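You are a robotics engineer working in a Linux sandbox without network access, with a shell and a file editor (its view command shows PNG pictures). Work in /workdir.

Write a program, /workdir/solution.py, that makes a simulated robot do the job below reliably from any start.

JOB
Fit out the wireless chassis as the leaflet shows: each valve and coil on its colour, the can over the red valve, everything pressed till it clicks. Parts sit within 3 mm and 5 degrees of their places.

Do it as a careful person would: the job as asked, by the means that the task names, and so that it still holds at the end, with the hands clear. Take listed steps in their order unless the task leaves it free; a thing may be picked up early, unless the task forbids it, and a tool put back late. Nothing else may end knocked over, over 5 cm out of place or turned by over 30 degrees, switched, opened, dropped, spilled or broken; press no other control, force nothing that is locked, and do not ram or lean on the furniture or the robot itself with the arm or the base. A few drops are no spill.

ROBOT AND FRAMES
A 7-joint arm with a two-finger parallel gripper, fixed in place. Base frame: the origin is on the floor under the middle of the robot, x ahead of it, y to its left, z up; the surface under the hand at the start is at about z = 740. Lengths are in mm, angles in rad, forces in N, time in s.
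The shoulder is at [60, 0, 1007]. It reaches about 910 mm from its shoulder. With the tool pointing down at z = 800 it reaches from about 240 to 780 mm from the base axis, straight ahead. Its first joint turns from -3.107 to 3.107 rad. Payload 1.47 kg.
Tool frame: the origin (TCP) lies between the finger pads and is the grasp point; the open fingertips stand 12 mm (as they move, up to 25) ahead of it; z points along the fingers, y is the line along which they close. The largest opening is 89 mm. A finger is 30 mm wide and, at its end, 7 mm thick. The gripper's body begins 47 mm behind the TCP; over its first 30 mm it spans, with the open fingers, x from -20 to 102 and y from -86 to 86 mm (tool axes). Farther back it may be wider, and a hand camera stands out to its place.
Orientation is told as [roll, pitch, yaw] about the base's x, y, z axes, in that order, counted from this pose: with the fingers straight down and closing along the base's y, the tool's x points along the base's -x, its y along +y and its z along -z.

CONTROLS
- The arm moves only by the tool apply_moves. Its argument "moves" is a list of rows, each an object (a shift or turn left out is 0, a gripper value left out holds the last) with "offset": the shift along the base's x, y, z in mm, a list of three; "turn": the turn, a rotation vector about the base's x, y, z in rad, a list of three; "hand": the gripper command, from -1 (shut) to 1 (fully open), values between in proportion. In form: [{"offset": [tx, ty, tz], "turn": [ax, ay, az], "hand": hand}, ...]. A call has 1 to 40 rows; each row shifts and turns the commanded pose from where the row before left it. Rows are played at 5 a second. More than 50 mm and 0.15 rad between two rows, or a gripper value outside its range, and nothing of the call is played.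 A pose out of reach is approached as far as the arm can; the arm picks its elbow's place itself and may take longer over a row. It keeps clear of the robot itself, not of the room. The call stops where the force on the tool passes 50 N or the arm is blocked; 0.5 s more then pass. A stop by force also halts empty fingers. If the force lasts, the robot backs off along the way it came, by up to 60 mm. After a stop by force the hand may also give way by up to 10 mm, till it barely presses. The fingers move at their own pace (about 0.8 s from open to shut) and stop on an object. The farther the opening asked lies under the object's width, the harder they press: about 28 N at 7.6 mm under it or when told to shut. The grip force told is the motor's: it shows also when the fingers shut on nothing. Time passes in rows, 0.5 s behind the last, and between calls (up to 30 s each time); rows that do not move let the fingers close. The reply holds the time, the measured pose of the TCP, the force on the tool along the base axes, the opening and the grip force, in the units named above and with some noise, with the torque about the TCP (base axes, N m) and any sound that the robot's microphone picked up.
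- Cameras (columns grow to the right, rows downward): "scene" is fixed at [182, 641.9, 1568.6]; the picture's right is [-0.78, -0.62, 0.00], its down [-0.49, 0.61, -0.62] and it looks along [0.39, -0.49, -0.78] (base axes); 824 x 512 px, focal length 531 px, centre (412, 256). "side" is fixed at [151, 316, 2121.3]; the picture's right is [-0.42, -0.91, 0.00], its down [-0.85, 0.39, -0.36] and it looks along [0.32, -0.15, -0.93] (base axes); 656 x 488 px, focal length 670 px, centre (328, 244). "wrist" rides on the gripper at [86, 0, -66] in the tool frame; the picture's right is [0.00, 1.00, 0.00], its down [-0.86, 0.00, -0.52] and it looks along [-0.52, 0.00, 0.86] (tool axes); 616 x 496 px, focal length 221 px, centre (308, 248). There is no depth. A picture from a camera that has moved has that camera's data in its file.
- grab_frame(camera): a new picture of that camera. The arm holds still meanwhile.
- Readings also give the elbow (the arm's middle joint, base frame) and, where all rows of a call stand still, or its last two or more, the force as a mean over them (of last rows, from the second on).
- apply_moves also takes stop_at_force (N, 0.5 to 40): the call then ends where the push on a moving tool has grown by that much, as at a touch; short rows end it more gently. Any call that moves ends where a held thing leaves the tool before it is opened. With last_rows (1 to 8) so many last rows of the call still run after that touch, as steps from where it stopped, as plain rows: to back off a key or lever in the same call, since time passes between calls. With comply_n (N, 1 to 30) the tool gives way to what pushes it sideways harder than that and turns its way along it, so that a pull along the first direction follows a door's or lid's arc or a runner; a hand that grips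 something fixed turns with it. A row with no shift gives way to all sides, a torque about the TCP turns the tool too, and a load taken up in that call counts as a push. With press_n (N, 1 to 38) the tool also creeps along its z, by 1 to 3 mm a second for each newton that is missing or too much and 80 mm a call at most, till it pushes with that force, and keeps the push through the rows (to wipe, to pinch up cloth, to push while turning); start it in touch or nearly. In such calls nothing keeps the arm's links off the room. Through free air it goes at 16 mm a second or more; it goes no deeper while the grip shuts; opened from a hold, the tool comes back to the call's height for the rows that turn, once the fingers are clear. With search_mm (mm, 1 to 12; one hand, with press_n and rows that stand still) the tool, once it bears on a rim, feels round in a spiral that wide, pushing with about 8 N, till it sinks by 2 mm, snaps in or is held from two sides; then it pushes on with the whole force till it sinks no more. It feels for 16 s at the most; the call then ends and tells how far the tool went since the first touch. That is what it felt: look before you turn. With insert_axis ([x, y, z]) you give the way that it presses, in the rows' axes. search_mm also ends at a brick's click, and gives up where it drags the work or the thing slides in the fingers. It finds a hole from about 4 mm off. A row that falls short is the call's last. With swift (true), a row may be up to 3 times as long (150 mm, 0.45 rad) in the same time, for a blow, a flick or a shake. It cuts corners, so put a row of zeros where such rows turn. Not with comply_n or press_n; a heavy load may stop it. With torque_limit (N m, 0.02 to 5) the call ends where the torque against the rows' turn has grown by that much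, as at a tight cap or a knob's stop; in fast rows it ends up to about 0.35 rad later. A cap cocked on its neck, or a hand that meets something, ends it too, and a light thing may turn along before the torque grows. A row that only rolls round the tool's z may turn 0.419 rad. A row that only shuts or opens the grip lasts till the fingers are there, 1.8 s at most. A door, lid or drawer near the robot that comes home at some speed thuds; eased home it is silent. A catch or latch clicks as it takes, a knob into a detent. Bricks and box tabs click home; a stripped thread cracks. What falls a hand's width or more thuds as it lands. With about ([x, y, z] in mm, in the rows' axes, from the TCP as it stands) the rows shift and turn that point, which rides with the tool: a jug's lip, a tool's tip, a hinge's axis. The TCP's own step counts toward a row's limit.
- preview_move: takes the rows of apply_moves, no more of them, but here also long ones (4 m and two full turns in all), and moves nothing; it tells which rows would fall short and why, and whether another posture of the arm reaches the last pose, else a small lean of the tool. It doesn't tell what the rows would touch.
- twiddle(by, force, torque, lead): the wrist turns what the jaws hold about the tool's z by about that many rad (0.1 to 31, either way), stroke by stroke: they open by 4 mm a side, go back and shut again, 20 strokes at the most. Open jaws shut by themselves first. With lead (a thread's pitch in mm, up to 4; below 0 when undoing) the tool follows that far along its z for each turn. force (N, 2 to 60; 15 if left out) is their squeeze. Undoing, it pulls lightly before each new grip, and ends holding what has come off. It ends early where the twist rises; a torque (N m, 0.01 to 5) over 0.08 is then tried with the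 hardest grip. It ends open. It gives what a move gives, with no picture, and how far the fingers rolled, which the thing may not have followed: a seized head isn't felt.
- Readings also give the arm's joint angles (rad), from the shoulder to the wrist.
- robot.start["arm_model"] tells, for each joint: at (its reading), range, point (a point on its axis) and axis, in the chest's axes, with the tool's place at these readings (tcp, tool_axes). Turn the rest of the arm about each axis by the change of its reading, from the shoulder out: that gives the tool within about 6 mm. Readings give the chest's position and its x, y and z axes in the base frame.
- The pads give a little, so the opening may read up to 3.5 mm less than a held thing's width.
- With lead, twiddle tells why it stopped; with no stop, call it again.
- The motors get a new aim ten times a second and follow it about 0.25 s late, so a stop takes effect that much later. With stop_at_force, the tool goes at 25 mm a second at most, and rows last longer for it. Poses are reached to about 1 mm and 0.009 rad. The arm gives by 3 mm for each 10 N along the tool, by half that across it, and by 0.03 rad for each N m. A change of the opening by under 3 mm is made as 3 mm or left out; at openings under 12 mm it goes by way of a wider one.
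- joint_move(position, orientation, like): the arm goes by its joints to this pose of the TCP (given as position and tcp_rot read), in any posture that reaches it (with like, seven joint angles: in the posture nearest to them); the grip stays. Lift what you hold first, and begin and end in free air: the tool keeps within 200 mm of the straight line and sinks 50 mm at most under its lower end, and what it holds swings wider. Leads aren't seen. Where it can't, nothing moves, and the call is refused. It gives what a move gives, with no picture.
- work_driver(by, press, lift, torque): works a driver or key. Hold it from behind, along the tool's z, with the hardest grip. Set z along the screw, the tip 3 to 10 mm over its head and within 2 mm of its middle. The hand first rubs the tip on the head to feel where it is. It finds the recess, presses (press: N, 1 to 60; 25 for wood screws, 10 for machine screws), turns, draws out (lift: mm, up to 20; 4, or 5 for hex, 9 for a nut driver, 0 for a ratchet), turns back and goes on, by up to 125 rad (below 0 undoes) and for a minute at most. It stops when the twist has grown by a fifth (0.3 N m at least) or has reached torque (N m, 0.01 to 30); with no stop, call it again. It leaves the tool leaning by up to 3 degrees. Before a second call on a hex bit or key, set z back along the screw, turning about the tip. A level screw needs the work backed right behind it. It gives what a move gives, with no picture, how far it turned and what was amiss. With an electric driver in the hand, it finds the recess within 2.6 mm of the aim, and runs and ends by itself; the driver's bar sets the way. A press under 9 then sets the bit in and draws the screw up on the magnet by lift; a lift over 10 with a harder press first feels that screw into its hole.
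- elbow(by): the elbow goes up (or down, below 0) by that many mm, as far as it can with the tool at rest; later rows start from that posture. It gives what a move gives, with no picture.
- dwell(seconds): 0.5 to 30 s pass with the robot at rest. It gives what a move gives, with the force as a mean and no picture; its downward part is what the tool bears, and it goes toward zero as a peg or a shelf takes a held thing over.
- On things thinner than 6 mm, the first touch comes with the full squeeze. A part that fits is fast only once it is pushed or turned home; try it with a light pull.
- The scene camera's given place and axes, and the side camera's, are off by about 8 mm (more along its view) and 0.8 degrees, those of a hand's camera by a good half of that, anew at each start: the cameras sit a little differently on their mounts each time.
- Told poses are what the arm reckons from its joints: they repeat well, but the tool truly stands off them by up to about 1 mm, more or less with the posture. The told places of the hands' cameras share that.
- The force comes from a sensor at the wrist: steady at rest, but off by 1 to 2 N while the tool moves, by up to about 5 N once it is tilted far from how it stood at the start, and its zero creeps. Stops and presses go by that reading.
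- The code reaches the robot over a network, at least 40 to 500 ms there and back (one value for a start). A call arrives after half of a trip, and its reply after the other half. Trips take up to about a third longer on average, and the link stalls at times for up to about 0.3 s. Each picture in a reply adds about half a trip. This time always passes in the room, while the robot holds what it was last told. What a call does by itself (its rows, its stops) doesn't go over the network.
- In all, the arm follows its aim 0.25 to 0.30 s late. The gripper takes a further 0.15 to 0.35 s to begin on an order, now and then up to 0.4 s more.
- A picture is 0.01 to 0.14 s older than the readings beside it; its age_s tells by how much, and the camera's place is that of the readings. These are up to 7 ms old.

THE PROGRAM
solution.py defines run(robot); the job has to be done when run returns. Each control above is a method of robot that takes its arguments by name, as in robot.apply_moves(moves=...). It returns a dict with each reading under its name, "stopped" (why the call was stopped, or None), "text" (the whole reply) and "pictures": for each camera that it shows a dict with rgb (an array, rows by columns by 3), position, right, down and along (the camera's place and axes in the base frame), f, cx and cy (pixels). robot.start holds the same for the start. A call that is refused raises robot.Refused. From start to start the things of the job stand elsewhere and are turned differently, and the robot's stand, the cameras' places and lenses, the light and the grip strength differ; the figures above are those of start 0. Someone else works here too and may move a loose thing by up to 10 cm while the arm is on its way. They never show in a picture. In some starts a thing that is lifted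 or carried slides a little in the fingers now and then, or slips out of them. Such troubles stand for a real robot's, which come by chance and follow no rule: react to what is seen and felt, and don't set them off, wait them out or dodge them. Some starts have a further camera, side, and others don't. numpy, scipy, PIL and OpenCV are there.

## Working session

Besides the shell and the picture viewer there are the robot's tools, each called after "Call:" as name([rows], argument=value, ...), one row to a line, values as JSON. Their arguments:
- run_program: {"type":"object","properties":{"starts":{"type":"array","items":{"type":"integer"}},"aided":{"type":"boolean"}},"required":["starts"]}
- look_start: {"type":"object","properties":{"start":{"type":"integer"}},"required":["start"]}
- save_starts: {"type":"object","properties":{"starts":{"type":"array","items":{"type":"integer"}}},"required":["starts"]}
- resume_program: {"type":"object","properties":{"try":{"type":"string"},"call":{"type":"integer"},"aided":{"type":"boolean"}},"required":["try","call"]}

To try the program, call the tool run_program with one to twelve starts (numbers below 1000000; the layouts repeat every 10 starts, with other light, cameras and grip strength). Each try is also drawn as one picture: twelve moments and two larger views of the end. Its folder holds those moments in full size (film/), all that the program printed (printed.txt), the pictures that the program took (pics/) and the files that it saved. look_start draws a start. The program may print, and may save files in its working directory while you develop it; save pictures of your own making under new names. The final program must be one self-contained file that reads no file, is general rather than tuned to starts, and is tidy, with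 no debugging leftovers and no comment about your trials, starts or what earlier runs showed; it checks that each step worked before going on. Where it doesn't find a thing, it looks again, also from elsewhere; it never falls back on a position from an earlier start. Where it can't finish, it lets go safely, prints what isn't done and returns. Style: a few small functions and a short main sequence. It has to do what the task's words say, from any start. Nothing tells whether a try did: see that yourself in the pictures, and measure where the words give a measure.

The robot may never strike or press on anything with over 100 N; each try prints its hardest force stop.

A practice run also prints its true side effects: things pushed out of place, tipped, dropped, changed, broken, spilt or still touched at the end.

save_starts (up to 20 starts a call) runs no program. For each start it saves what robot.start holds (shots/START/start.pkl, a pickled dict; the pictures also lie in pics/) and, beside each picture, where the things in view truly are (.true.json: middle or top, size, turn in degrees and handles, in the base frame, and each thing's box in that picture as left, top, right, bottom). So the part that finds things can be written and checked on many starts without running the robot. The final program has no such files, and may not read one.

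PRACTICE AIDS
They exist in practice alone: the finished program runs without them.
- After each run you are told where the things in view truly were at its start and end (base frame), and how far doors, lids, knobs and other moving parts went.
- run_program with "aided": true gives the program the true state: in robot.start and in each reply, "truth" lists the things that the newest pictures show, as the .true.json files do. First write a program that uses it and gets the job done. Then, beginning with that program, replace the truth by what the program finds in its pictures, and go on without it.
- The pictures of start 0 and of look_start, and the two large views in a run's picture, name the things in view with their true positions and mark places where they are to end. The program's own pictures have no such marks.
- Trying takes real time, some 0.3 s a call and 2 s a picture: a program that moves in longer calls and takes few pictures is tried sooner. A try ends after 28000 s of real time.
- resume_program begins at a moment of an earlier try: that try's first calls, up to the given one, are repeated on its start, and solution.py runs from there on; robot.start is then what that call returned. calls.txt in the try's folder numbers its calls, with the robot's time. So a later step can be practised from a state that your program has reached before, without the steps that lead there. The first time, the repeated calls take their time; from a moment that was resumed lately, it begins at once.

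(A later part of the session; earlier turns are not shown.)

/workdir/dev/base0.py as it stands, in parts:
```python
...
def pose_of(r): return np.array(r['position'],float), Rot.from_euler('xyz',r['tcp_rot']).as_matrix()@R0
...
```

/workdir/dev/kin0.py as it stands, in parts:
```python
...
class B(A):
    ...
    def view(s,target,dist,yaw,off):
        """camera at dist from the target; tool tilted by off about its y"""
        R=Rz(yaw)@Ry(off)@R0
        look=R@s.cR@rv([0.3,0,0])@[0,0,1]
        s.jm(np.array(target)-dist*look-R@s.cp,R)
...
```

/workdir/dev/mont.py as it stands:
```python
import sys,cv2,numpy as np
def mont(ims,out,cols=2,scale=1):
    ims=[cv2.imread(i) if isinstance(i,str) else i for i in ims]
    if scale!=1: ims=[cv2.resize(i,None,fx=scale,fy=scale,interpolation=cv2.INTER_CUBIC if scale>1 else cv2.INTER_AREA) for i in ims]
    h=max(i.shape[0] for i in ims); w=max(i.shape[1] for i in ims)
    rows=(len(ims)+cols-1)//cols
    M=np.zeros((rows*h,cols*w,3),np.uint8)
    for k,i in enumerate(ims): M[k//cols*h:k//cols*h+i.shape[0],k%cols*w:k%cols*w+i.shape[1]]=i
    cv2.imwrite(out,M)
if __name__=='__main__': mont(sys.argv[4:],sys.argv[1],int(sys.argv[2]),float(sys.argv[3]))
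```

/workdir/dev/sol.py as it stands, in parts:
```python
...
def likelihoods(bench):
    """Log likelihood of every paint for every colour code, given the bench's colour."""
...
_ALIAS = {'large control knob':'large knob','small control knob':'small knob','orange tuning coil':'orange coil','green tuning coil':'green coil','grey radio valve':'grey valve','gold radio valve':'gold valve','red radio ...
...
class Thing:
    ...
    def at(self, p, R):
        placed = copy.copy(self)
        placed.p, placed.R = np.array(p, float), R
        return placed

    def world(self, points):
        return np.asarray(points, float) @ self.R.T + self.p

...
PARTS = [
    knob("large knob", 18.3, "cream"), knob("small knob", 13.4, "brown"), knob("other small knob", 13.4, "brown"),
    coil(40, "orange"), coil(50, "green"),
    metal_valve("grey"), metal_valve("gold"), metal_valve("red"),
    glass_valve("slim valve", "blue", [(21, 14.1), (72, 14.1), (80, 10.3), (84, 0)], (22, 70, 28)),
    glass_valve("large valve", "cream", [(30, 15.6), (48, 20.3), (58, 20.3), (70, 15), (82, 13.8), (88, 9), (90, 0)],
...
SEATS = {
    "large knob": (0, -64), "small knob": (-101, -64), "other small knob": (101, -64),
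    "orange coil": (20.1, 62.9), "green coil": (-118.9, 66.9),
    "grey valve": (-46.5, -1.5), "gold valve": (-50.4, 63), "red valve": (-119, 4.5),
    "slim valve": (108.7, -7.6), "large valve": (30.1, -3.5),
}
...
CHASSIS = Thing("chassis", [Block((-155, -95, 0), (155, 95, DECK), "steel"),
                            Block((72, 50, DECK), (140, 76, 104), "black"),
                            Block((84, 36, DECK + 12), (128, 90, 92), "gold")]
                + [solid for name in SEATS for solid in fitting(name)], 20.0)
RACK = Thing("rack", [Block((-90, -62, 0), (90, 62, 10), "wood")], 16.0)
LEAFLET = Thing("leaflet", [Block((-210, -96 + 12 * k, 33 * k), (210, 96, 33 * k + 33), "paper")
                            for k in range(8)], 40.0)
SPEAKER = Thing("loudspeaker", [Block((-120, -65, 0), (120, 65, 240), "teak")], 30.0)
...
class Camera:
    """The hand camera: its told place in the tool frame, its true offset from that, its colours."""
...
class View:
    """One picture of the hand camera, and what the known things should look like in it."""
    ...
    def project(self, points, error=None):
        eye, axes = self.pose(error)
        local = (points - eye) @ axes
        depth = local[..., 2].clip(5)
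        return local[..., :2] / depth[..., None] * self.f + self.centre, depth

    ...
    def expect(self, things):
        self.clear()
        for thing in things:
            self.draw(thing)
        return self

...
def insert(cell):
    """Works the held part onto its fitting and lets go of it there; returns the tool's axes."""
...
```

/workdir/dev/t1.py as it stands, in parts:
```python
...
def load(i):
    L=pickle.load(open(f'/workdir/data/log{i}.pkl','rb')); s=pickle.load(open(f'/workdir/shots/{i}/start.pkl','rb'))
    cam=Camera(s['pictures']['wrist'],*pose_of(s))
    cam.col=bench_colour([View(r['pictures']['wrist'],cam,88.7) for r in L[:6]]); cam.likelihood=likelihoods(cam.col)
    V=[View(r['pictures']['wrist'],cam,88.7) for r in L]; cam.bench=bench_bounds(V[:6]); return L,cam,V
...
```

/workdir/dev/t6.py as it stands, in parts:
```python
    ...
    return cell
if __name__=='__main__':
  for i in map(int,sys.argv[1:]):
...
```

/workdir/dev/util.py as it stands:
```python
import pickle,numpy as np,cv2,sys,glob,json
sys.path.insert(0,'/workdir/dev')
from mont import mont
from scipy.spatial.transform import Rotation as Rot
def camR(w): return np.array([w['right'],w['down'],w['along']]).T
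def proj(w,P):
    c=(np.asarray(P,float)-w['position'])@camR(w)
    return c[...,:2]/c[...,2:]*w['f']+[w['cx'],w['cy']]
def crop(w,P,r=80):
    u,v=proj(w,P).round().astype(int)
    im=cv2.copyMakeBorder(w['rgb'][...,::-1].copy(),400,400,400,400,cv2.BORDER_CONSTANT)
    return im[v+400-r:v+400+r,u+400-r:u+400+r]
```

Call:
run_program(starts=[0,3,9,6], aided=true)

```text
start 0: the program ran to its end; ended at 723 s after 396 calls; force stops 0; side effects: radio valve slim is still touched; picture: runs/009_start0/film.png
truly, at the start (base frame, mm): wireless chassis middle [563.0, 57.0, 792.0], turned -90.0 degrees; red radio valve middle [593.0, -338.0, 789.0], turned -167.0 degrees; gold radio valve middle [426.0, -161.0, 755.0], turned -56.0 degrees; grey radio valve middle [761.0, -49.0, 755.0], turned -85.0 degrees; large glass valve middle [733.0, -139.0, 759.0], turned -31.0 degrees; slim glass valve middle [602.0, -247.0, 759.0], turned 52.0 degrees; green tuning coil middle [705.0, 298.0, 755.0], turned 78.0 degrees; orange tuning coil middle [664.0, 506.0, 755.0], turned -7.0 degrees; small control knob middle [462.0, 511.0, 750.0], turned -66.0 degrees; large control knob middle [747.0, 44.0, 750.0], turned -159.0 degrees; small control knob middle [420.0, 131.0, 750.0], turned 121.0 degrees; screening can middle [596.0, 436.0, 762.0], turned -11.0 degrees; valve rack middle [533.0, -299.0, 748.0], turned -63.0 degrees
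truly, at the end (base frame, mm): wireless chassis middle [562.0, 57.0, 792.0], turned -89.0 degrees; red radio valve middle [565.0, 175.0, 825.0], turned -69.0 degrees; gold radio valve middle [624.0, 108.0, 825.0], turned 4.0 degrees; grey radio valve middle [560.0, 103.0, 825.0], turned 106.0 degrees; large glass valve middle [733.0, -139.0, 759.0], turned -31.0 degrees; slim glass valve middle [602.0, -248.0, 809.0], turned 48.0 degrees; green tuning coil middle [627.0, 176.0, 811.0], turned 80.0 degrees; orange tuning coil middle [624.0, 38.0, 806.0], turned -65.0 degrees; small control knob middle [499.0, -44.0, 796.0], turned -157.0 degrees; large control knob middle [498.0, 56.0, 796.0], turned -84.0 degrees; small control knob middle [497.0, 156.0, 796.0], turned 89.0 degrees; screening can middle [596.0, 436.0, 762.0], turned -11.0 degrees; valve rack middle [533.0, -299.0, 748.0], turned -63.0 degrees; wireless leaflet middle [938.0, 11.0, 873.0], turned -96.0 degrees
the arm found no way there
the arm found no way there
the arm found no way there
the arm found no way there

start 3: the program ran to its end; ended at 1270 s after 722 calls; force stops 1, the hardest at 51 N; side effects: none; picture: runs/009_start3/film.png
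truly, at the start (base frame, mm): wireless chassis middle [542.0, 16.0, 792.0], turned 100.0 degrees; red radio valve middle [528.0, -490.0, 755.0], turned 71.0 degrees; gold radio valve middle [515.0, -187.0, 755.0], turned -122.0 degrees; grey radio valve middle [477.0, -406.0, 765.0], turned -155.0 degrees; large glass valve middle [713.0, -243.0, 759.0], turned 43.0 degrees; slim glass valve middle [403.0, -322.0, 754.0], turned -92.0 degrees; green tuning coil middle [727.0, -44.0, 755.0], turned -19.0 degrees; orange tuning coil middle [518.0, 445.0, 755.0], turned -76.0 degrees; small control knob middle [719.0, 37.0, 750.0], turned -58.0 degrees; large control knob middle [739.0, 124.0, 750.0], turned -160.0 degrees; small control knob middle [513.0, 219.0, 750.0], turned -121.0 degrees; screening can middle [803.0, 332.0, 762.0], turned 150.0 degrees; valve rack middle [507.0, -330.0, 748.0], turned -94.0 degrees
truly, at the end (base frame, mm): wireless chassis middle [540.0, 16.0, 792.0], turned 99.0 degrees; red radio valve middle [577.0, -230.0, 755.0], turned -113.0 degrees; gold radio valve middle [487.0, -43.0, 825.0], turned -119.0 degrees; grey radio valve middle [549.0, -29.0, 825.0], turned -5.0 degrees; large glass valve middle [539.0, 46.0, 831.0], turned -147.0 degrees; slim glass valve middle [531.0, 124.0, 828.0], turned 57.0 degrees; green tuning coil middle [494.0, -111.0, 811.0], turned -151.0 degrees; orange tuning coil middle [907.0, 318.0, 755.0], turned -154.0 degrees; small control knob middle [619.0, -73.0, 796.0], turned -39.0 degrees; large control knob middle [603.0, 26.0, 796.0], turned 162.0 degrees; small control knob middle [588.0, 125.0, 796.0], turned -132.0 degrees; screening can middle [842.0, 402.0, 762.0], turned -119.0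 degrees; extension loudspeaker middle [962.0, 450.0, 860.0], turned -78.0 degrees
the orange coil slipped out of the fingers
there is no way to take hold of the orange coil
there is no way to take hold of the orange coil
there is no way to take hold of the orange coil
there is no way to take hold of the orange coil
there is no way to take hold of the orange coil
there is no way to take hold of the orange coil
the arm found no way there
the arm found no way there
there is no way to take hold of the can
there is no way to take hold of the can
there is no way to take hold of the can
there is no way to take hold of the can
there is no way to take hold of the can
there is no way to take hold of the can
there is no way to take hold of the can
there is no way to take hold of the can
not done: ['orange coil', 'can']

start 9: the program crashed; ended at 1093 s after 614 calls; force stops 0; side effects: none; picture: runs/009_start9/film.png
truly, at the start (base frame, mm): wireless chassis middle [465.0, 36.0, 792.0], turned -52.0 degrees; red radio valve middle [730.0, -315.0, 755.0], turned -54.0 degrees; gold radio valve middle [740.0, -242.0, 755.0], turned -21.0 degrees; grey radio valve middle [445.0, -400.0, 755.0], turned -85.0 degrees; large glass valve middle [438.0, -238.0, 759.0], turned -115.0 degrees; slim glass valve middle [704.0, 71.0, 754.0], turned -68.0 degrees; green tuning coil middle [565.0, 315.0, 755.0], turned -58.0 degrees; orange tuning coil middle [610.0, 446.0, 755.0], turned 84.0 degrees; small control knob middle [393.0, 367.0, 750.0], turned 136.0 degrees; large control knob middle [663.0, 253.0, 750.0], turned 7.0 degrees; small control knob middle [658.0, 545.0, 750.0], turned 173.0 degrees; screening can middle [471.0, 463.0, 762.0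], turned 1.0 degrees; valve rack middle [533.0, -271.0, 748.0], turned -104.0 degrees
truly, at the end (base frame, mm): wireless chassis middle [465.0, 35.0, 792.0], turned -52.0 degrees; red radio valve middle [395.0, 131.0, 825.0], turned 100.0 degrees; gold radio valve middle [483.0, 113.0, 825.0], turned 19.0 degrees; grey radio valve middle [435.0, 70.0, 825.0], turned -75.0 degrees; large glass valve middle [480.0, 9.0, 831.0], turned -130.0 degrees; slim glass valve middle [525.0, -55.0, 828.0], turned 36.0 degrees; green tuning coil middle [444.0, 169.0, 811.0], turned -64.0 degrees; orange tuning coil middle [526.0, 58.0, 806.0], turned 59.0 degrees; small control knob middle [353.0, 75.0, 796.0], turned 65.0 degrees; large control knob middle [414.0, -4.0, 796.0], turned -83.0 degrees; small control knob middle [476.0, -83.0, 796.0], turned 88.0 degrees; screening can middle [388.0, 390.0, 777.0], turned 29.0 degrees; valve rack middle [533.0, -271.0, 748.0], turned -104.0 degrees; wireless leaflet middle [873.0, 70.0, 873.0], turned -92.0 degrees
Traceback (most recent call last):
  File "solution.py", line 1374, in run
    advance(cell, part.name)
    ~~~~~~~^^^^^^^^^^^^^^^^^
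  File "solution.py", line 1338, in advance
    part = locate(cell, min(others, key=lambda other: np.linalg.norm(other.p - part.p)).name)
                        ~~~^^^^^^^^^^^^^^^^^^^^^^^^^^^^^^^^^^^^^^^^^^^^^^^^^^^^^^^^^^^^
ValueError: min() iterable argument is empty

start 6: the program crashed; ended at 1175 s after 607 calls; force stops 2, the hardest at 50 N; side effects: none; picture: runs/009_start6/film.png
truly, at the start (base frame, mm): wireless chassis middle [480.0, 62.0, 792.0], turned 17.0 degrees; red radio valve middle [558.0, -172.0, 766.0], turned -172.0 degrees; gold radio valve middle [599.0, -381.0, 755.0], turned -176.0 degrees; grey radio valve middle [652.0, -400.0, 755.0], turned 50.0 degrees; large glass valve middle [433.0, -182.0, 759.0], turned -75.0 degrees; slim glass valve middle [717.0, -97.0, 754.0], turned 165.0 degrees; green tuning coil middle [418.0, 272.0, 755.0], turned 83.0 degrees; orange tuning coil middle [527.0, 293.0, 755.0], turned 30.0 degrees; small control knob middle [425.0, 353.0, 750.0], turned -95.0 degrees; large control knob middle [739.0, 60.0, 750.0], turned 14.0 degrees; small control knob middle [660.0, 439.0, 750.0], turned 13.0 degrees; screening can middle [615.0, 572.0, 762.0], turned -143.0 degrees
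truly, at the end (base frame, mm): wireless chassis middle [480.0, 61.0, 792.0], turned 17.0 degrees; red radio valve middle [366.0, 30.0, 825.0], turned -158.0 degrees; gold radio valve middle [413.0, 105.0, 825.0], turned 27.0 degrees; grey radio valve middle [471.0, 82.0, 799.0], turned 18.0 degrees; large glass valve middle [509.0, 66.0, 831.0], turned 5.0 degrees; slim glass valve middle [585.0, 86.0, 828.0], turned -43.0 degrees; green tuning coil middle [347.0, 89.0, 811.0], turned 63.0 degrees; orange tuning coil middle [480.0, 126.0, 806.0], turned -27.0 degrees; small control knob middle [594.0, 30.0, 796.0], turned 180.0 degrees; large control knob middle [499.0, 0.0, 796.0], turned 76.0 degrees; small control knob middle [403.0, -30.0, 796.0], turned -55.0 degrees; screening can middle [421.0, 371.0, 777.0], turned 80.0 degrees; wireless leaflet middle [929.0, 55.0, 873.0], turned -99.0 degrees; extension loudspeaker middle [962.0, 550.0, 860.0], turned -78.0 degrees
the gold valve slipped out of the fingers
Traceback (most recent call last):
  File "solution.py", line 1374, in run
    advance(cell, part.name)
    ~~~~~~~^^^^^^^^^^^^^^^^^
  File "solution.py", line 1338, in advance
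    part = locate(cell, min(others, key=lambda other: np.linalg.norm(other.p - part.p)).name)
                        ~~~^^^^^^^^^^^^^^^^^^^^^^^^^^^^^^^^^^^^^^^^^^^^^^^^^^^^^^^^^^^^
ValueError: min() iterable argument is empty
```

```bash
cd /workdir; for s in 0 3 9 6; do echo == $s; grep -E "fixtures" runs/009_start$s/log.txt | cut -c1-200; python3 - $s <<'E'
import sys,re
cur=''
for l in open(f'/workdir/runs/009_start{sys.argv[1]}/log.txt'):
    t=l[5:].strip()
    if t.startswith('pressed'): cur+=' P'+t.split(']')[0][8:]+']'
    elif t.startswith('touched'): last=t.split(']')[0][8:]+']'
    elif t.startswith('off'): cur+=' T'+last+' '+t
    elif t.startswith('top'): cur+=' '+t.split('[')[0]+t.split(']')[0].split()[-1]+('!' if 'snap' in t else '')
    elif t.startswith('SEATED'): print(l[:4],t[7:],'|',re.sub(' +',' ',cur)); cur=''
    elif t.startswith('SETBACK'): print(l.strip()[:70],re.sub(' +',' ',cur)) if 'no way to take' not in t else 0; cur=''
E
done
```

```text
== 0
  61 fixtures [ 200. -610. 1070.  700.] [('leaflet', 909, 4, -95), ('loudspeaker', 958, 547, -76), ('rack', 532, -304, 117), ('chassis', 562, 55, -89)]
 131 large knob snap |  P[-0.7 1. -1. ] T[-0.2 0.9 -8.5] off [-0.5 0.2 -0.5] snap
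 179 small knob snap |  P[ 1.2 -1.1 -0.5] T[ 0.6 -0.4 -0.8] off [ 1.4 -1.2 -0.4] top 15 1.1 top 22 1. top 30 -0.!
 227 other small knob snap |  P[-0.1 -1. -0.5] T[ 0.1 -0.5 -0.8] off [ 0.3 -1.3 -0.2] top 15 1.3 top 22 1.2 top 30 0.7 top 38 0.1!
 313 orange coil snap |  P[-0.7 0.4 2.1] T[0.6 0.2 1.8] off [-0.5 -0.1 3.5] top 15 2.2 top 22 1.1!
 405 green coil snap |  P[-0.6 0.2 2.7] T[ -0.3 0.7 -10.9] off [-0.6 0.9 3. ] top 15 2.2 top 22 1.9 top 30 1.8 top 38 1.!
 495 grey valve snap |  P[-2.1 -1.8 2.5] T[-0. 0.2 -3.8] off [-1.4 -1.9 2.6] top 15 1.9 top 22 0.8!
 600 gold valve snap |  P[ 0.7 -1.5 1.5] T[ 0.5 -0.5 -4.3] off [ 0.8 -1.2 1.9] top 15 1.8 top 22 0.8!
 676 red valve snap |  P[0.1 3.3 0.1] T[0.1 0.5 0.5] off [-0. 3. 0.9] top 15 1.8 top 22 0.8!
701 SETBACK the arm found no way there 
702 SETBACK the arm found no way there 
703 SETBACK the arm found no way there 
704 SETBACK the arm found no way there 
== 3
  65 fixtures [ 210. -710. 1070.  610.] [('leaflet', 886, -114, -81), ('loudspeaker', 964, 453, -78), ('rack', 508, -328, 83), ('chassis', 541, 16, 99)]
 133 large knob snap |  P[ 1.6 -2.7 -4.1] T[ 0.4 0. -0.2] off [ 0.4 0. -0.2] snap
 184 small knob snap |  P[ 1.4 1. -0.9] T[ 0.1 0.7 -0.5] off [1.7 1.1 0. ] top 15 0.4 top 22 0.3 top 30 0.2 top 38 -0.8!
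 217 other small knob snap |  P[-0.4 1.8 -2.3] T[ 0.5 -0.2 -0.2] off [-0.4 1.7 -2.3] snap
271 SETBACK the orange coil slipped out of the fingers 
 516 green coil snap |  P[-3.3 -1. 2.7] T[ 0.1 -0.1 2.1] off [-3.4 -0.7 2.4] top 15 1.3 top 22 1.2 top 30 0.6!
546 SETBACK the arm found no way there 
550 SETBACK the arm found no way there 
 670 grey valve snap |  P[-2.1 -0.6 1.4] T[ 0.5 -0.3 -2.6] off [-1.9 -1.1 1.6] top 15 0.9 top 22 -0.2!
 761 gold valve snap |  P[-1.7 -2.6 -0. ] T[-0.1 -0.7 1.2] off [-0.5 -1.7 -0.2] snap
 876 red valve thud |  P[-1.8 0.7 1.8] T[-0.1 -0.6 -3. ] off [-2. 0.9 2. ] top 15 -40.5 top 22 -67.9 top 30 -68. top 38 -68.1 top hard -68.2
 945 slim valve snap |  P[-1. 1.3 -0.9] T[ 0.3 -0.2 1.4] off [-1.8 2.5 -0.8] snap
1061 large valve snap |  P[1.9 0.8 2.1] T[-0. -0.2 -3.3] off [2. 1.2 1.9] top 15 1. top 22 0.2!
== 9
  64 fixtures [ 210. -620. 1080.  710.] [('leaflet', 850, 82, -93), ('loudspeaker', 958, 549, -78), ('rack', 536, -277, 76), ('chassis', 465, 34, -52)]
 133 large knob snap |  P[-0.1 -0.9 0.3] T[ 0.3 -0.4 -7.4] off [ 0.1 -0.6 0.3] snap
 165 small knob snap |  P[ 0.3 -1.4 -0.2] T[-0. -0.8 0.5] off [ 0.1 -1.5 -0.4] snap
 254 other small knob snap |  P[ 0.1 -1. 0.7] T[ 0.1 -0.4 -8. ] off [ 0. -1.2 0.4] top 15 1.5 top 22 1.4 top 30 0.5!
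 356 orange coil snap |  P[ 0.4 -1. 3.2] T[ 0.3 -0.2 2.5] off [ 0.4 -0.6 3.5] top 15 2.5 top 22 1.5!
 459 green coil snap |  P[0.5 0.4 3.3] T[ 0.3 -0.1 -1.7] off [ 0.2 -0.2 2.9] top 15 2.6 top 22 2.4 top 30 1.6!
 545 grey valve snap |  P[ 0.8 -1.5 1.4] T[ 0.4 0. -3.2] off [ 2.4 -1.3 1. ] snap
 682 gold valve snap |  P[-2.5 -0.8 1.9] T[-0.1 -0. 2. ] off [-1.6 -0.9 2.1] top 15 2.1 top 22 1.1!
 805 red valve snap |  P[ 0.2 -1.2 1.1] T[0.7 0.4 2.5] off [ 0.8 -0.4 1.3] snap
 892 slim valve snap |  P[ 0. -1.3 1. ] T[ 0.8 0.6 -3.6] off [ 0.8 -2.8 0.7] snap
 996 large valve snap |  P[-0.5 1.8 1.8] T[-0.2 0.2 2.1] off [-0.5 1.7 1.8] top 15 1.7 top 22 0.9!
== 6
  66 fixtures [ 210. -610. 1070.  710.] [('leaflet', 904, 69, -98), ('loudspeaker', 964, 554, -74), ('rack', 539, -212, 77), ('chassis', 479, 60, 17)]
 136 large knob snap |  P[ 1. -0.5 -0.5] T[ 1.1 0.4 -6.3] off [ 1. -0.2 0.2] snap
 215 small knob snap |  P[ 0.3 -1.1 0.2] T[0.3 0.2 0.1] off [ 0.6 -1.5 0.4] top 15 1.2 top 22 1.1 top 30 0.1!
 254 other small knob snap |  P[ 0.1 -1.3 -0.7] T[ 0.5 -0.5 -0.1] off [ 0.2 -1.5 -0.9] snap
 341 orange coil snap |  P[0. 0.4 2.2] T[1.1 0.3 2.8] off [0.1 0.2 2.2] snap
 425 green coil snap |  P[-0.2 -1.1 1.9] T[0. 0.1 2.2] off [-0.4 -0.5 2.5] snap
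456 SETBACK the gold valve slipped out of the fingers 
 580 grey valve |  P[-3.3 -0.9 2.5] T[-0.8 -0.6 -4. ] off [-2.7 -0.4 2.5] top 15 -40.7 top 22 -67.3 top 30 -67.4 top 38 -67.5 top hard -67.4
 679 gold valve snap |  P[-1.2 -2.1 0.5] T[-0. -0.5 1.5] off [-0.9 -1.3 0.9] snap
 803 red valve snap |  P[ 1.9 -0.1 2.2] T[ 0.5 -0.4 1.2] off [ 1.3 -0.5 2.2] top 15 1.7 top 22 0.8!
 889 slim valve snap |  P[-0.5 0.4 1. ] T[ 0.4 0. -3.7] off [-0.3 0.9 1.2] snap
1001 large valve snap |  P[ 1.1 -2.1 3.7] T[-0.3 -0.3 -2.3] off [ 1.5 -2.1 3.3] top 15 1.7 top 22 1.!
```

```bash
cd /workdir && sed -n '/SEATED gold valve/,/SEATED red valve/p' runs/009_start3/log.txt | cut -c1-170 | tail -32; echo; sed -n '/ 456 SETBACK/,/SEATED grey valve/p' runs/009_start6/log.txt | cut -c1-170 | tail -26; echo;  sed -n '/SEATED other/,/SETBACK there/p' runs/009_start3/log.txt | cut -c1-170 | tail -42 | head -40
```

```text
 800   look24 red valve [ 361.4 -510.9  779.3] tilt 0 az 0 q 4.6 px 3452 edges 419 | err [-0.6  0.1  0.3] tilt 0
 800 red valve seat
 801    route 2
 804    near {}
 805   before grasp red valve [ 360.7 -512.5  779.3] tilt 0 az 0 q 4.8 px 2590 edges 251 | err [-1.3 -1.5  0.3] tilt 0
 808    at grasp [-0.3 -0.  -0.3] [-0.3  0.9  0.3] slant 0 spare 18
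 810    closed 30.1 [-0.3  0.9  0.4] 27.6
 811     prior red valve [ 361.3 -510.8  779.3] tilt 0 az 150 q 4.6 px 3452 edges 419 | err [0.3 0.2 0.3] tilt 0
 811     held red valve [ 359.3 -513.1  779.3] tilt 0 az 150 q 4.6 px 3452 edges 265 | err [-1.7 -2.1  0.3] tilt 0
 811      misjudged [ 0.2  0.  -0.7]
 814   in hand red valve [ 360.3 -512.6  830.1] tilt 1 az -137 q 4.6 px 6356 edges 215 | err [-1.7 -1.6  1.1] tilt 0
 814      slid [ 0.6 -0.1 -0.1] 0.5 30.1
 818   in hand red valve [ 555.1 -103.7  848.2] tilt 0 az -149 q 4.5 px 7927 edges 280 | err [-1.9 -2.7  0.2] tilt 0
 818      slid [-0.7  0.5  0.2] 0.1 30.1
 818    chassis [-0.5  0.   0. ] 445
 826    reply stopped in row 16: touch 
 826    touched [-0.1 -0.6 -3. ] [-1.  -0.4 -0.3]
 852    reply  {'the tool went since the first touch': [-2.0, 1.3, 0.3]}
 852    pressed [-1.8  0.7  1.8] [ 7.8 -9.4  4.4] [-0.71, -0.35, 7.49] gap 14.0
 853   in hand red valve [ 552.2 -101.5  827.1] tilt 2 az 137 q 3.9 px 7765 edges 274 | err [-1.8 -1.5  0.1] tilt 2
 853      slid [ 0.4 -0.6 -0.2] 0.8 30.1
 853    off [-2.   0.9  2. ] 
 857    reply  {'heard': 'thud'}
 863    touched [  0.4   0.3 -10.8] [-0.3  0.8  0.4]
 865    top 15 [  0.1   0.4 -40.5] [-0.2  0.4  0.1] [-0.02, 0.65, 0.04] thud
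 866    top 22 [  1.2   0.6 -67.9] [-1.   1.3  5.6] [-0.32, 0.79, 1.34] thud
 868    top 30 [  1.4   0.6 -68. ] [-15.7   4.6  31.1] [-12.92, 3.95, 25.82] thud
 871    top 38 [  1.5   0.5 -68.1] [-19.    4.8  39.7] [-17.58, 4.59, 37.08] thud
 873    reply stopped in row 8: the force on the tool passed its limit at 51 N (the readings are from after the stop) {'stops so far': '1, the hardest at 51 N'}
 873    top hard [  1.5  -0.1 -68.2] [-2.4  1.3  4.3] thud
 876    reply  {'stops so far': '1, the hardest at 51 N'}
 876   SEATED red valve thud

 514    closed 30.0 [0.1 0.  0. ] 28.1
 515     prior grey valve [ 509.  -408.9  779.3] tilt 0 az -30 q 6.0 px 3502 edges 415 | err [ 0.  -0.9  0.3] tilt 0
 515     held grey valve [ 507.2 -410.6  779.3] tilt 0 az -30 q 6.0 px 3502 edges 219 | err [-1.8 -2.6  0.3] tilt 0
 515      misjudged [ 0.4  0.  -0.6]
 518   in hand grey valve [ 507.1 -410.6  829.9] tilt 1 az -115 q 5.7 px 6794 edges 236 | err [-1.9 -1.6 -0.1] tilt 0
 518      slid [ 0.1 -0.  -0.3] 0.7 30.0
 518    route 2
 524   in hand grey valve [436.5  45.1 847.8] tilt 0 az 19 q 4.6 px 8138 edges 291 | err [-1.5 -1.9 -0.2] tilt 1
 524      slid [0.  0.2 0.6] -0.1 30.0
 524    chassis [-1.4 -0.1  0. ] 390
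 531    reply stopped in row 17: touch 
 531    touched [-0.8 -0.6 -4. ] [ 0.2 -0.9  0. ]
 556    reply  {'the tool went since the first touch': [-2.9, -0.3, 0.3]}
 556    pressed [-3.3 -0.9  2.5] [11.  -8.9  7.3] [1.16, -0.53, 7.89] gap 14.0
 557   in hand grey valve [432.5  44.3 826.9] tilt 3 az 179 q 3.8 px 7996 edges 278 | err [-1.5 -1.7 -0.1] tilt 3
 557      slid [ 0.4 -0.1 -0. ] -0.6 30.0
 557    off [-2.7 -0.4  2.5] 
 567    touched [  0.3   0.1 -11.3] [ 0.4 -0.3  0.2]
 569    top 15 [  0.3  -0.1 -40.7] [0.5 0.  0. ] [0.91, -0.1, 0.11] 
 570    top 22 [  1.1   0.1 -67.3] [-1.9 -2.4 10. ] [-0.09, -0.68, 2.93] 
 572    top 30 [  1.2   0.2 -67.4] [-9.3 -1.7 28.5] [-9.78, -2.39, 27.3] 
 574    top 38 [  1.3   0.3 -67.5] [-13.2  -1.9  37.4] [-13.02, -1.89, 37.04] 
 578    reply stopped in row 9: the force on the tool passed its limit at 50 N (the readings are from after the stop) {'stops so far': '1, the hardest at 50 N'}
 578    top hard [  1.7   0.5 -67.4] [-1.  -0.6  2.5] 
 580    reply  {'stops so far': '1, the hardest at 50 N'}
 580   SEATED grey valve 

 233    at grasp [-0.2 -0.1  0.9] [-0.4  0.3  1.1] slant 70 spare 18
 234    closed 30.1 [-0.4  0.3  1.2] 27.5
 235     prior orange coil [516.9 444.6 755.8] tilt 91 az 104 q 5.6 px 3944 edges 543 | err [-0.1 -0.4  0.8] tilt 90
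 235     held orange coil [516.6 443.  755.8] tilt 91 az 104 q 5.6 px 3944 edges 208 | err [-0.4 -2.   0.8] tilt 90
 235      misjudged [ 2.3  0.  -2.2]
 237   in hand orange coil [516.2 442.6 806.1] tilt 90 az 104 q 4.6 px 3497 edges 332 | err [-0.8 -2.4  1.1] tilt 90
 237      slid [-0.5 -0.1 -0.4] 0.7 30.1
 237    route 3
 245   in hand orange coil [419.6 360.6 809.9] tilt 0 az -50 q 3.8 px 3487 edges 316 | err [-0.4 -0.4 -2.1] tilt 0
 245      slid [ 0.1 -0.   1.2] 0.2 30.1
 245    near {}
 250    reply stopped in row 14: touch 
 250    touched [-0.6  0.1 -2.3] [2.7 0.  0.5]
 256    near {}
 257      flip orange coil 2.26 468 320
 257   look24 orange coil [419.8 360.2 760. ] tilt 0 az 0 q 4.5 px 3390 edges 468 | err [-0.2 -0.8 -0. ] tilt 0
 257 orange coil seat
 260    near {}
 260   before grasp orange coil [420.3 359.8 760.5] tilt 0 az 0 q 5.2 px 2330 edges 324 | err [ 0.3 -1.2  0.5] tilt 0
 263    at grasp [ 0.4 -0.4  0.6] [0.1 0.2 0.7] slant 0 spare 18
 264    closed 29.2 [0.2 0.4 1. ] 28.1
 265     prior orange coil [419.7 360.1 760. ] tilt 0 az -105 q 4.5 px 3390 edges 468 | err [-0.3  0.1 -0. ] tilt 0
 265     held orange coil [421.7 359.1 760. ] tilt 0 az -105 q 4.5 px 3390 edges 121 | err [ 1.7 -0.9 -0. ] tilt 0
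 265      misjudged [ 2.6 -0.1 -2.1]
 268   in hand orange coil [421.6 359.1 810. ] tilt 0 az -37 q 5.2 px 5822 edges 322 | err [ 1.6 -0.9 -0. ] tilt 0
 268      slid [-0.1  0.2  0.1] 0.3 29.2
 268    route 3
 271    reply the held thing left the tool {'heard': 'thud'}
 271 SETBACK the orange coil slipped out of the fingers
 285      flip orange coil 0.23 371 296
 285   survey orange coil [908.  317.3 757.8] tilt 89 az -66 q 4.9 px 2091 edges 371 | err [ 1.  -0.7  2.8] tilt 90
 290    near {'can': np.float32(-2.5)}
 290      flip can 1.08 86 129
 290   look24 can [830.6 378.  776.9] tilt 22 az -43 q 2.5 px 10400 edges 86 | err [-11.4 -24.   14.9] tilt 90
 290      flip orange coil 0.08 382 336
 290   look24 orange coil [905.7 317.8 756.5] tilt 92 az -64 q 5.7 px 3751 edges 382 | err [-1.3 -0.2  1.5] tilt 90
 290 orange coil None
 296    near {'can': np.float32(0.5)}
 296      flip can 0.16 534 546
 296   look24 can [840.7 401.9 762. ] tilt 88 az -29 q 5.5 px 8897 edges 534 | err [-1.3 -0.1  0. ] tilt 90
```

```bash
cd /workdir && cat > dev/rv.py <<'E'
import sys,glob,json,pickle,time; sys.path.insert(0,'/workdir/dev')
from util import *
from base0 import pose_of
from sol import *
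from PIL import Image
ALL={t.name:t for t in (*PARTS,CHASSIS,RACK,LEAFLET,SPEAKER)}
def states(run):
    f=open(f'/workdir/runs/{run}/states.pkl','rb'); out=[]
    while True:
        try: out.append(pickle.load(f))
        except EOFError: return out
def pic(run,k):
    f=sorted(glob.glob(f'/workdir/runs/{run}/pics/*_wrist.png'),key=lambda s:int(s.split('/')[-1].split('_')[0]))[k]
    j=json.load(open(f[:-4]+'.json')); j={a:(np.array(b) if isinstance(b,list) else b) for a,b in j.items()}; j['rgb']=np.array(Image.open(f).convert('RGB')); j['file']=f; return j
_c={}
def camera(run,st):
    if run not in _c:
        s=pickle.load(open('/workdir/shots/0/start.pkl','rb')); cam=Camera(s['pictures']['wrist'],*pose_of(s)); cam.likelihood=likelihoods(st['colour']); cam.bench=st['bench']
        if 'mount' in st: cam.p,cam.R=st['mount']
        _c[run]=cam
    _c[run].error=st['error']; return _c[run]
def scene(run,st):
    cam=camera(run,st); V=[View(pic(run,k),cam,o) for k,o in st['views']]
    n,p,R=st['part']; return V,[ALL[a].at(b,c) for a,b,c in st['things'] if a!=n],ALL[n].at(p,R)
def overlay(view,things,at=None,half=110,s=3,lines=True):
    view.expect(things); im=cv2.resize(view.rgb[...,::-1].clip(0,255).astype(np.uint8),None,fx=s,fy=s,interpolation=cv2.INTER_CUBIC)
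    t=cv2.resize(view.paint.astype(np.uint8),None,fx=s,fy=s,interpolation=cv2.INTER_NEAREST)
    if lines: im[(t!=np.roll(t,1,0))|(t!=np.roll(t,1,1))]=(255,255,0)
    if at is not None:
        u,v=(view.project(at)[0].clip(half,view.size-half)*s).astype(int); im=im[v-half*s:v+half*s,u-half*s:u+half*s]
    return im
E
cd dev; python3 - <<'E'
from rv import *
ims=[]
for run,name in (('009_start3','red valve'),('009_start6','grey valve')):
    S=[s for s in states(run) if s['tag']=='hand' and s['part'][0]==name][-2:]
    for st in S:
        V,T,P=scene(run,st); ims+=[overlay(V[0],T+[P],P.p-Z*30,70,3,False)]
    st=dict(st); st['views']=[(st['views'][0][0]+1,0)]; V,T,P=scene(run,st); ims+=[overlay(V[0],T,P.p-Z*30,210,1,False)]
mont(ims,'v/a.png',3,1)
E
```

```text
(no output)
```

View /workdir/v/a.png

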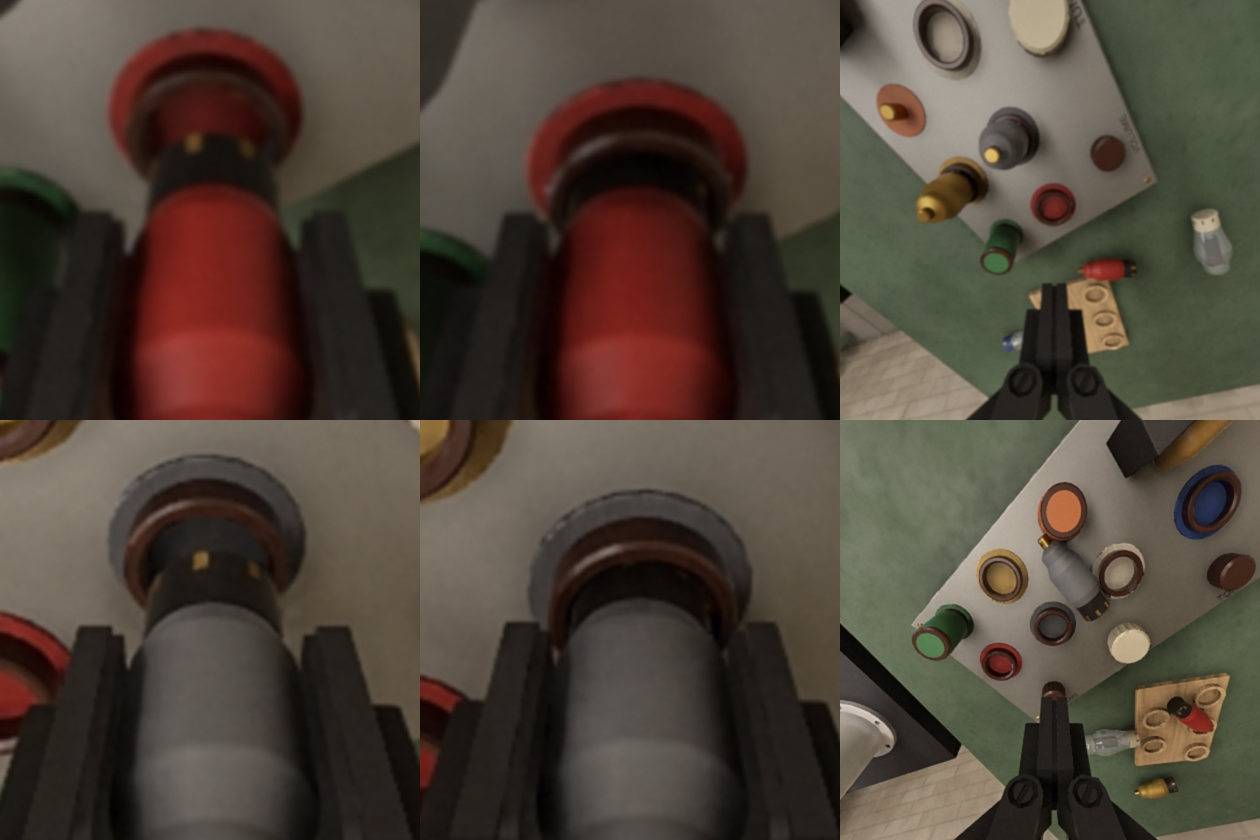

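```bash
cd /workdir && tail -8 runs/009_start9/log.txt | cut -c1-170; tail -5 runs/009_start6/log.txt | cut -c1-170; tail -22 runs/009_start0/log.txt | cut -c1-170 | head -14; echo; sed -n '/SEATED green/,/ 550 SETBACK/p' runs/009_start3/log.txt | cut -c1-170 | tail -16;  echo; sed -n '/SEATED green/,/ 456 SETBACK/p' runs/009_start6/log.txt | cut -c1-170 | tail -16; sed -n '/ 456 SETBACK/,$p' runs/009_start6/log.txt | cut -c1-170 | head -4
```

```text
1055      flip can 0.41 64 58
1055   survey can [ 855.8 -137.5  773.7] tilt 24 az -21 q 3.5 px 2566 edges 64 | err [ 467.8 -527.5   -3.3] tilt 0
1055    route 2
1059    route 3
1063    near {}
1064      flip can -0.41 80 94
1064   look24 can [ 858.8 -135.4  775.9] tilt 105 az -178 q 3.8 px 8861 edges 94 | err [ 470.8 -525.4   -1.1] tilt 0
1065 can None
1115    reply  {'stops so far': '2, the hardest at 50 N'}
1115    near {'can': np.float32(2.4)}
1116      flip can 0.16 57 64
1116   look24 can [835.5 127.5 760.9] tilt 90 az -108 q 2.2 px 4402 edges 57 | err [ 414.5 -243.5  -16.1] tilt 0
1117 can None
 683      flip slim valve 2.47 418 261
 683   look24 slim valve [ 601.  -247.5  757.2] tilt 102 az -8 q 5.2 px 6528 edges 418 | err [-1.  -0.5 -1.8] tilt 99
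 684 slim valve lay
 689    near {}
 689   before grasp slim valve [ 602.3 -247.7  756.9] tilt 103 az -7 q 5.5 px 3520 edges 192 | err [ 0.3 -0.7 -2.1] tilt 99
 694    at grasp [ 0.8 -0.6  0.7] [ 0.5  0.4 -0.1] slant -120 spare 18
 696    closed 27.9 [ 0.6  0.5 -0.2] 28.1
 697     prior slim valve [ 600.9 -247.9  757.2] tilt 102 az -8 q 5.2 px 6528 edges 418 | err [-1.1  0.1 -1.8] tilt 99
 697     held slim valve [ 603.1 -249.   757.2] tilt 102 az -8 q 5.2 px 6528 edges 103 | err [ 1.1 -1.  -1.8] tilt 99
 697      misjudged [ 0.9 -0.2 -2.6]
 700   in hand slim valve [ 603.7 -248.6  807.7] tilt 100 az -8 q 5.3 px 6682 edges 298 | err [ 1.7 -0.6 -1.3] tilt 99
 700      slid [-1.3  0.2 -0.4] -1.8 27.9
 701 SETBACK the arm found no way there
 702   in hand slim valve [ 603.7 -248.5  807.5] tilt 100 az -8 q 5.7 px 6685 edges 310 | err [ 1.7 -0.5 -1.5] tilt 99

 545    refused [-1.16  0.87 -0.    1.15  0.24  1.69  0.37] it found no way there; nothing moved
 545    refused [-1.2   0.82 -0.    1.24  0.21  1.66  0.33] it found no way there; nothing moved
 546    refused [-1.34  0.45  0.    1.91  0.67  1.1   0.87] it found no way there; nothing moved
 546    refused [-0.95  0.8   0.    1.27 -0.24  1.64 -0.37] it found no way there; nothing moved
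 546 SETBACK the arm found no way there
 547   in hand grey valve [ 474.6 -402.3 1022.5] tilt 89 az 116 q 3.1 px 8238 edges 277 | err [-1.4  1.7 -1.5] tilt 90
 547      slid [-0.3 -0.3  0.8] -0.4 30.1
 548    refused [-1.07  0.89 -0.    1.11 -0.01  1.75 -0.03] it found no way there; nothing moved
 548    refused [-1.15  0.87 -0.    1.15  0.24  1.69  0.37] it found no way there; nothing moved
 548    refused [-1.2   0.82 -0.    1.24  0.21  1.66  0.33] it found no way there; nothing moved
 549    refused [-0.95  0.8   0.    1.28 -0.24  1.63 -0.37] it found no way there; nothing moved
 549    refused [-1.25  0.67  0.    1.51  0.45  1.41  0.67] it found no way there; nothing moved
 550    refused [-0.91  0.88  0.    1.14 -0.22  1.7  -0.35] it found no way there; nothing moved
 550    refused [-1.29  0.64  0.    1.56  0.43  1.41  0.63] it found no way there; nothing moved
 550    refused [-1.05  0.77 -0.    1.32 -0.    1.67 -0.  ] it found no way there; nothing moved
 550 SETBACK the arm found no way there

 437      flip gold valve 2.03 559 234
 437   look24 gold valve [ 598.1 -381.8  755.3] tilt 91 az -176 q 5.3 px 5861 edges 559 | err [-0.9 -0.8  0.3] tilt 90
 437   first gold valve stand
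 439    route 2
 445    near {}
 445   before grasp gold valve [ 599.5 -381.9  755.5] tilt 89 az -176 q 5.4 px 2338 edges 248 | err [ 0.5 -0.9  0.5] tilt 90
 448    at grasp [-0.6  0.1 -0.8] [ 0.1 -0.1  0.1] slant 66 spare 18
 450    closed 30.4 [ 0.  -0.2  0.1] 27.8
 451     prior gold valve [ 598.1 -381.7  755.3] tilt 91 az -176 q 5.3 px 5861 edges 559 | err [-0.9  0.3  0.3] tilt 90
 451     held gold valve [ 602.2 -382.2  755.3] tilt 91 az -176 q 5.3 px 5861 edges 180 | err [ 3.2 -0.2  0.3] tilt 90
 451      misjudged [ 1.8 -0.2 -2. ]
 454   in hand gold valve [ 602.4 -381.7  805.5] tilt 90 az -176 q 4.6 px 3777 edges 184 | err [ 3.4 -0.7 -0.5] tilt 90
 454      slid [-0.3 -0.  -0. ] 1.4 30.4
 454    route 3
 456    reply the held thing left the tool {'heard': 'thud'}
 456 SETBACK the gold valve slipped out of the fingers
 456 SETBACK the gold valve slipped out of the fingers
 460    route 2
 463    near {}
 464      flip grey valve 2.04 618 247
```

```bash
cd /workdir/dev; cat > a1.py <<'E'
from rv import *
from sol import _ALIAS
def tr(st,name,p):
    ts=[t for t in st['truth'] if _ALIAS.get(t['name'])==name.replace('other ','')]
    return np.array(min(ts,key=lambda t:np.linalg.norm(p-t['centre']))['centre']) if ts else np.full(3,np.nan)
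if __name__=='__main__':
  rows={}
  for run in sys.argv[1:]:
    S=states(run)
    for i,st in enumerate(S):
        n,p,R=st['part']
        if st['tag']=='held' and R[2,2]>.99:
            V,T,P=scene(run,st); Rt=V[0].hand.R
            if Rt[2,2]>-.99: continue
            t=tr(st,n,p); prior=[b for a,b,c in st['things'] if a==n][0]
            H=[s for s in S[i+1:i+5] if s['tag']=='hand' and s['part'][0]==n]
            if len(H)<3: continue
            Rh=scene(run,H[1])[0][0].hand.R
            ch=[[CHASSIS.at(b,c) for a,b,c in h['things'] if a=='chassis'][0] for h in H[1:3]]
            seat=[c.world([*SEATS.get(n,SEATS['red valve']),0]) for c in ch]
            later=[s for s in S[i+4:] if np.linalg.norm((tr(s,n,seat[1])-seat[1])[:2])<6]
            if not later: continue
            ts=tr(later[0],n,seat[1])
            rows.setdefault(n.split()[-1] if 'valve' not in n or n[0] in 'gr' else n,[]).append(np.r_[((prior-t)@Rt)[:2],((p-t)@Rt)[:2],((seat[0]-ts)@Rh)[:2],((seat[1]-ts)@Rh)[:2]])
  print('prior xy, tight xy, seat before xy, seat after xy')
  for k,v in rows.items(): v=np.array(v); print(k,len(v),v.mean(0).round(1),v.std(0).round(1),'prior-seat',(v[:,0]-v[:,6]).mean().round(1),(v[:,0]-v[:,6]).std().round(1),'tight-seat',(v[:,2:4]-v[:,6:]).mean(0).round(1),(v[:,2:4]-v[:,6:]).std(0).round(1))
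E
python3 a1.py 009_start{0,3,9,6}; python3 - <<'E'
from rv import *
ims=[]
for run in ('009_start9','009_start6'):
    S=[s for s in states(run) if s['part'][0]=='can']
    k=max(i for i,s in enumerate(S) if s['tag']=='hand')
    st=S[k]; V,T,P=scene(run,st); ims+=[overlay(V[0],T+[P],P.p,140,1.5 and 2,True)[::1,::1]]
    st=S[k+1]; V,T,P=scene(run,st); print(P.p,P.R[:,2]); ims+=[overlay(v,T+[P],P.p,140,2,True) for v in V]
mont(ims,'v/a.png',3,0.8)
E
```

```text
prior xy, tight xy, seat before xy, seat after xy
knob 11 [ 0.1  0.1 -1.1 -0.2 -0.3  0.4 -1.2  0.5] [0.8 0.4 0.7 0.6 1.8 1.4 0.7 1. ] prior-seat 1.2 0.9 tight-seat [ 0.1 -0.8] [0.9 0.8]
coil 7 [-0.   0.5 -1.1 -0.2 -0.9 -0.3 -1.5 -0.1] [0.2 0.8 0.5 0.5 1.  1.3 1.1 1.1] prior-seat 1.5 1.2 tight-seat [ 0.4 -0.1] [1.4 0.7]
valve 10 [-0.3  0.  -2.6  0.4  0.  -0.2 -0.3 -0.2] [0.5 0.4 0.6 1.  1.4 1.4 1.3 0.8] prior-seat 0.0 1.3 tight-seat [-2.2  0.6] [1.6 0.9]
slim valve 3 [ 0.5  0.1 -1.4 -0.2 -0.   0.1  0.2  0.1] [0.8 0.4 0.3 0.8 1.4 1.3 0.8 0.5] prior-seat 0.3 0.7 tight-seat [-1.5 -0.4] [0.6 0.8]
large valve 3 [ 0.2 -0.2 -1.1  0.2  1.8  0.3  1.6  0.3] [0.5 0.3 0.8 0.5 1.2 0.5 0.6 0.4] prior-seat -1.3 1.0 tight-seat [-2.7 -0.1] [1.4 0.6]
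[382.24569008 385.96533615 779.26868457] [0.29869579 0.17897034 0.9374169 ]
[419.83031298 369.39325755 776.78490958] [0. 0. 1.]
```

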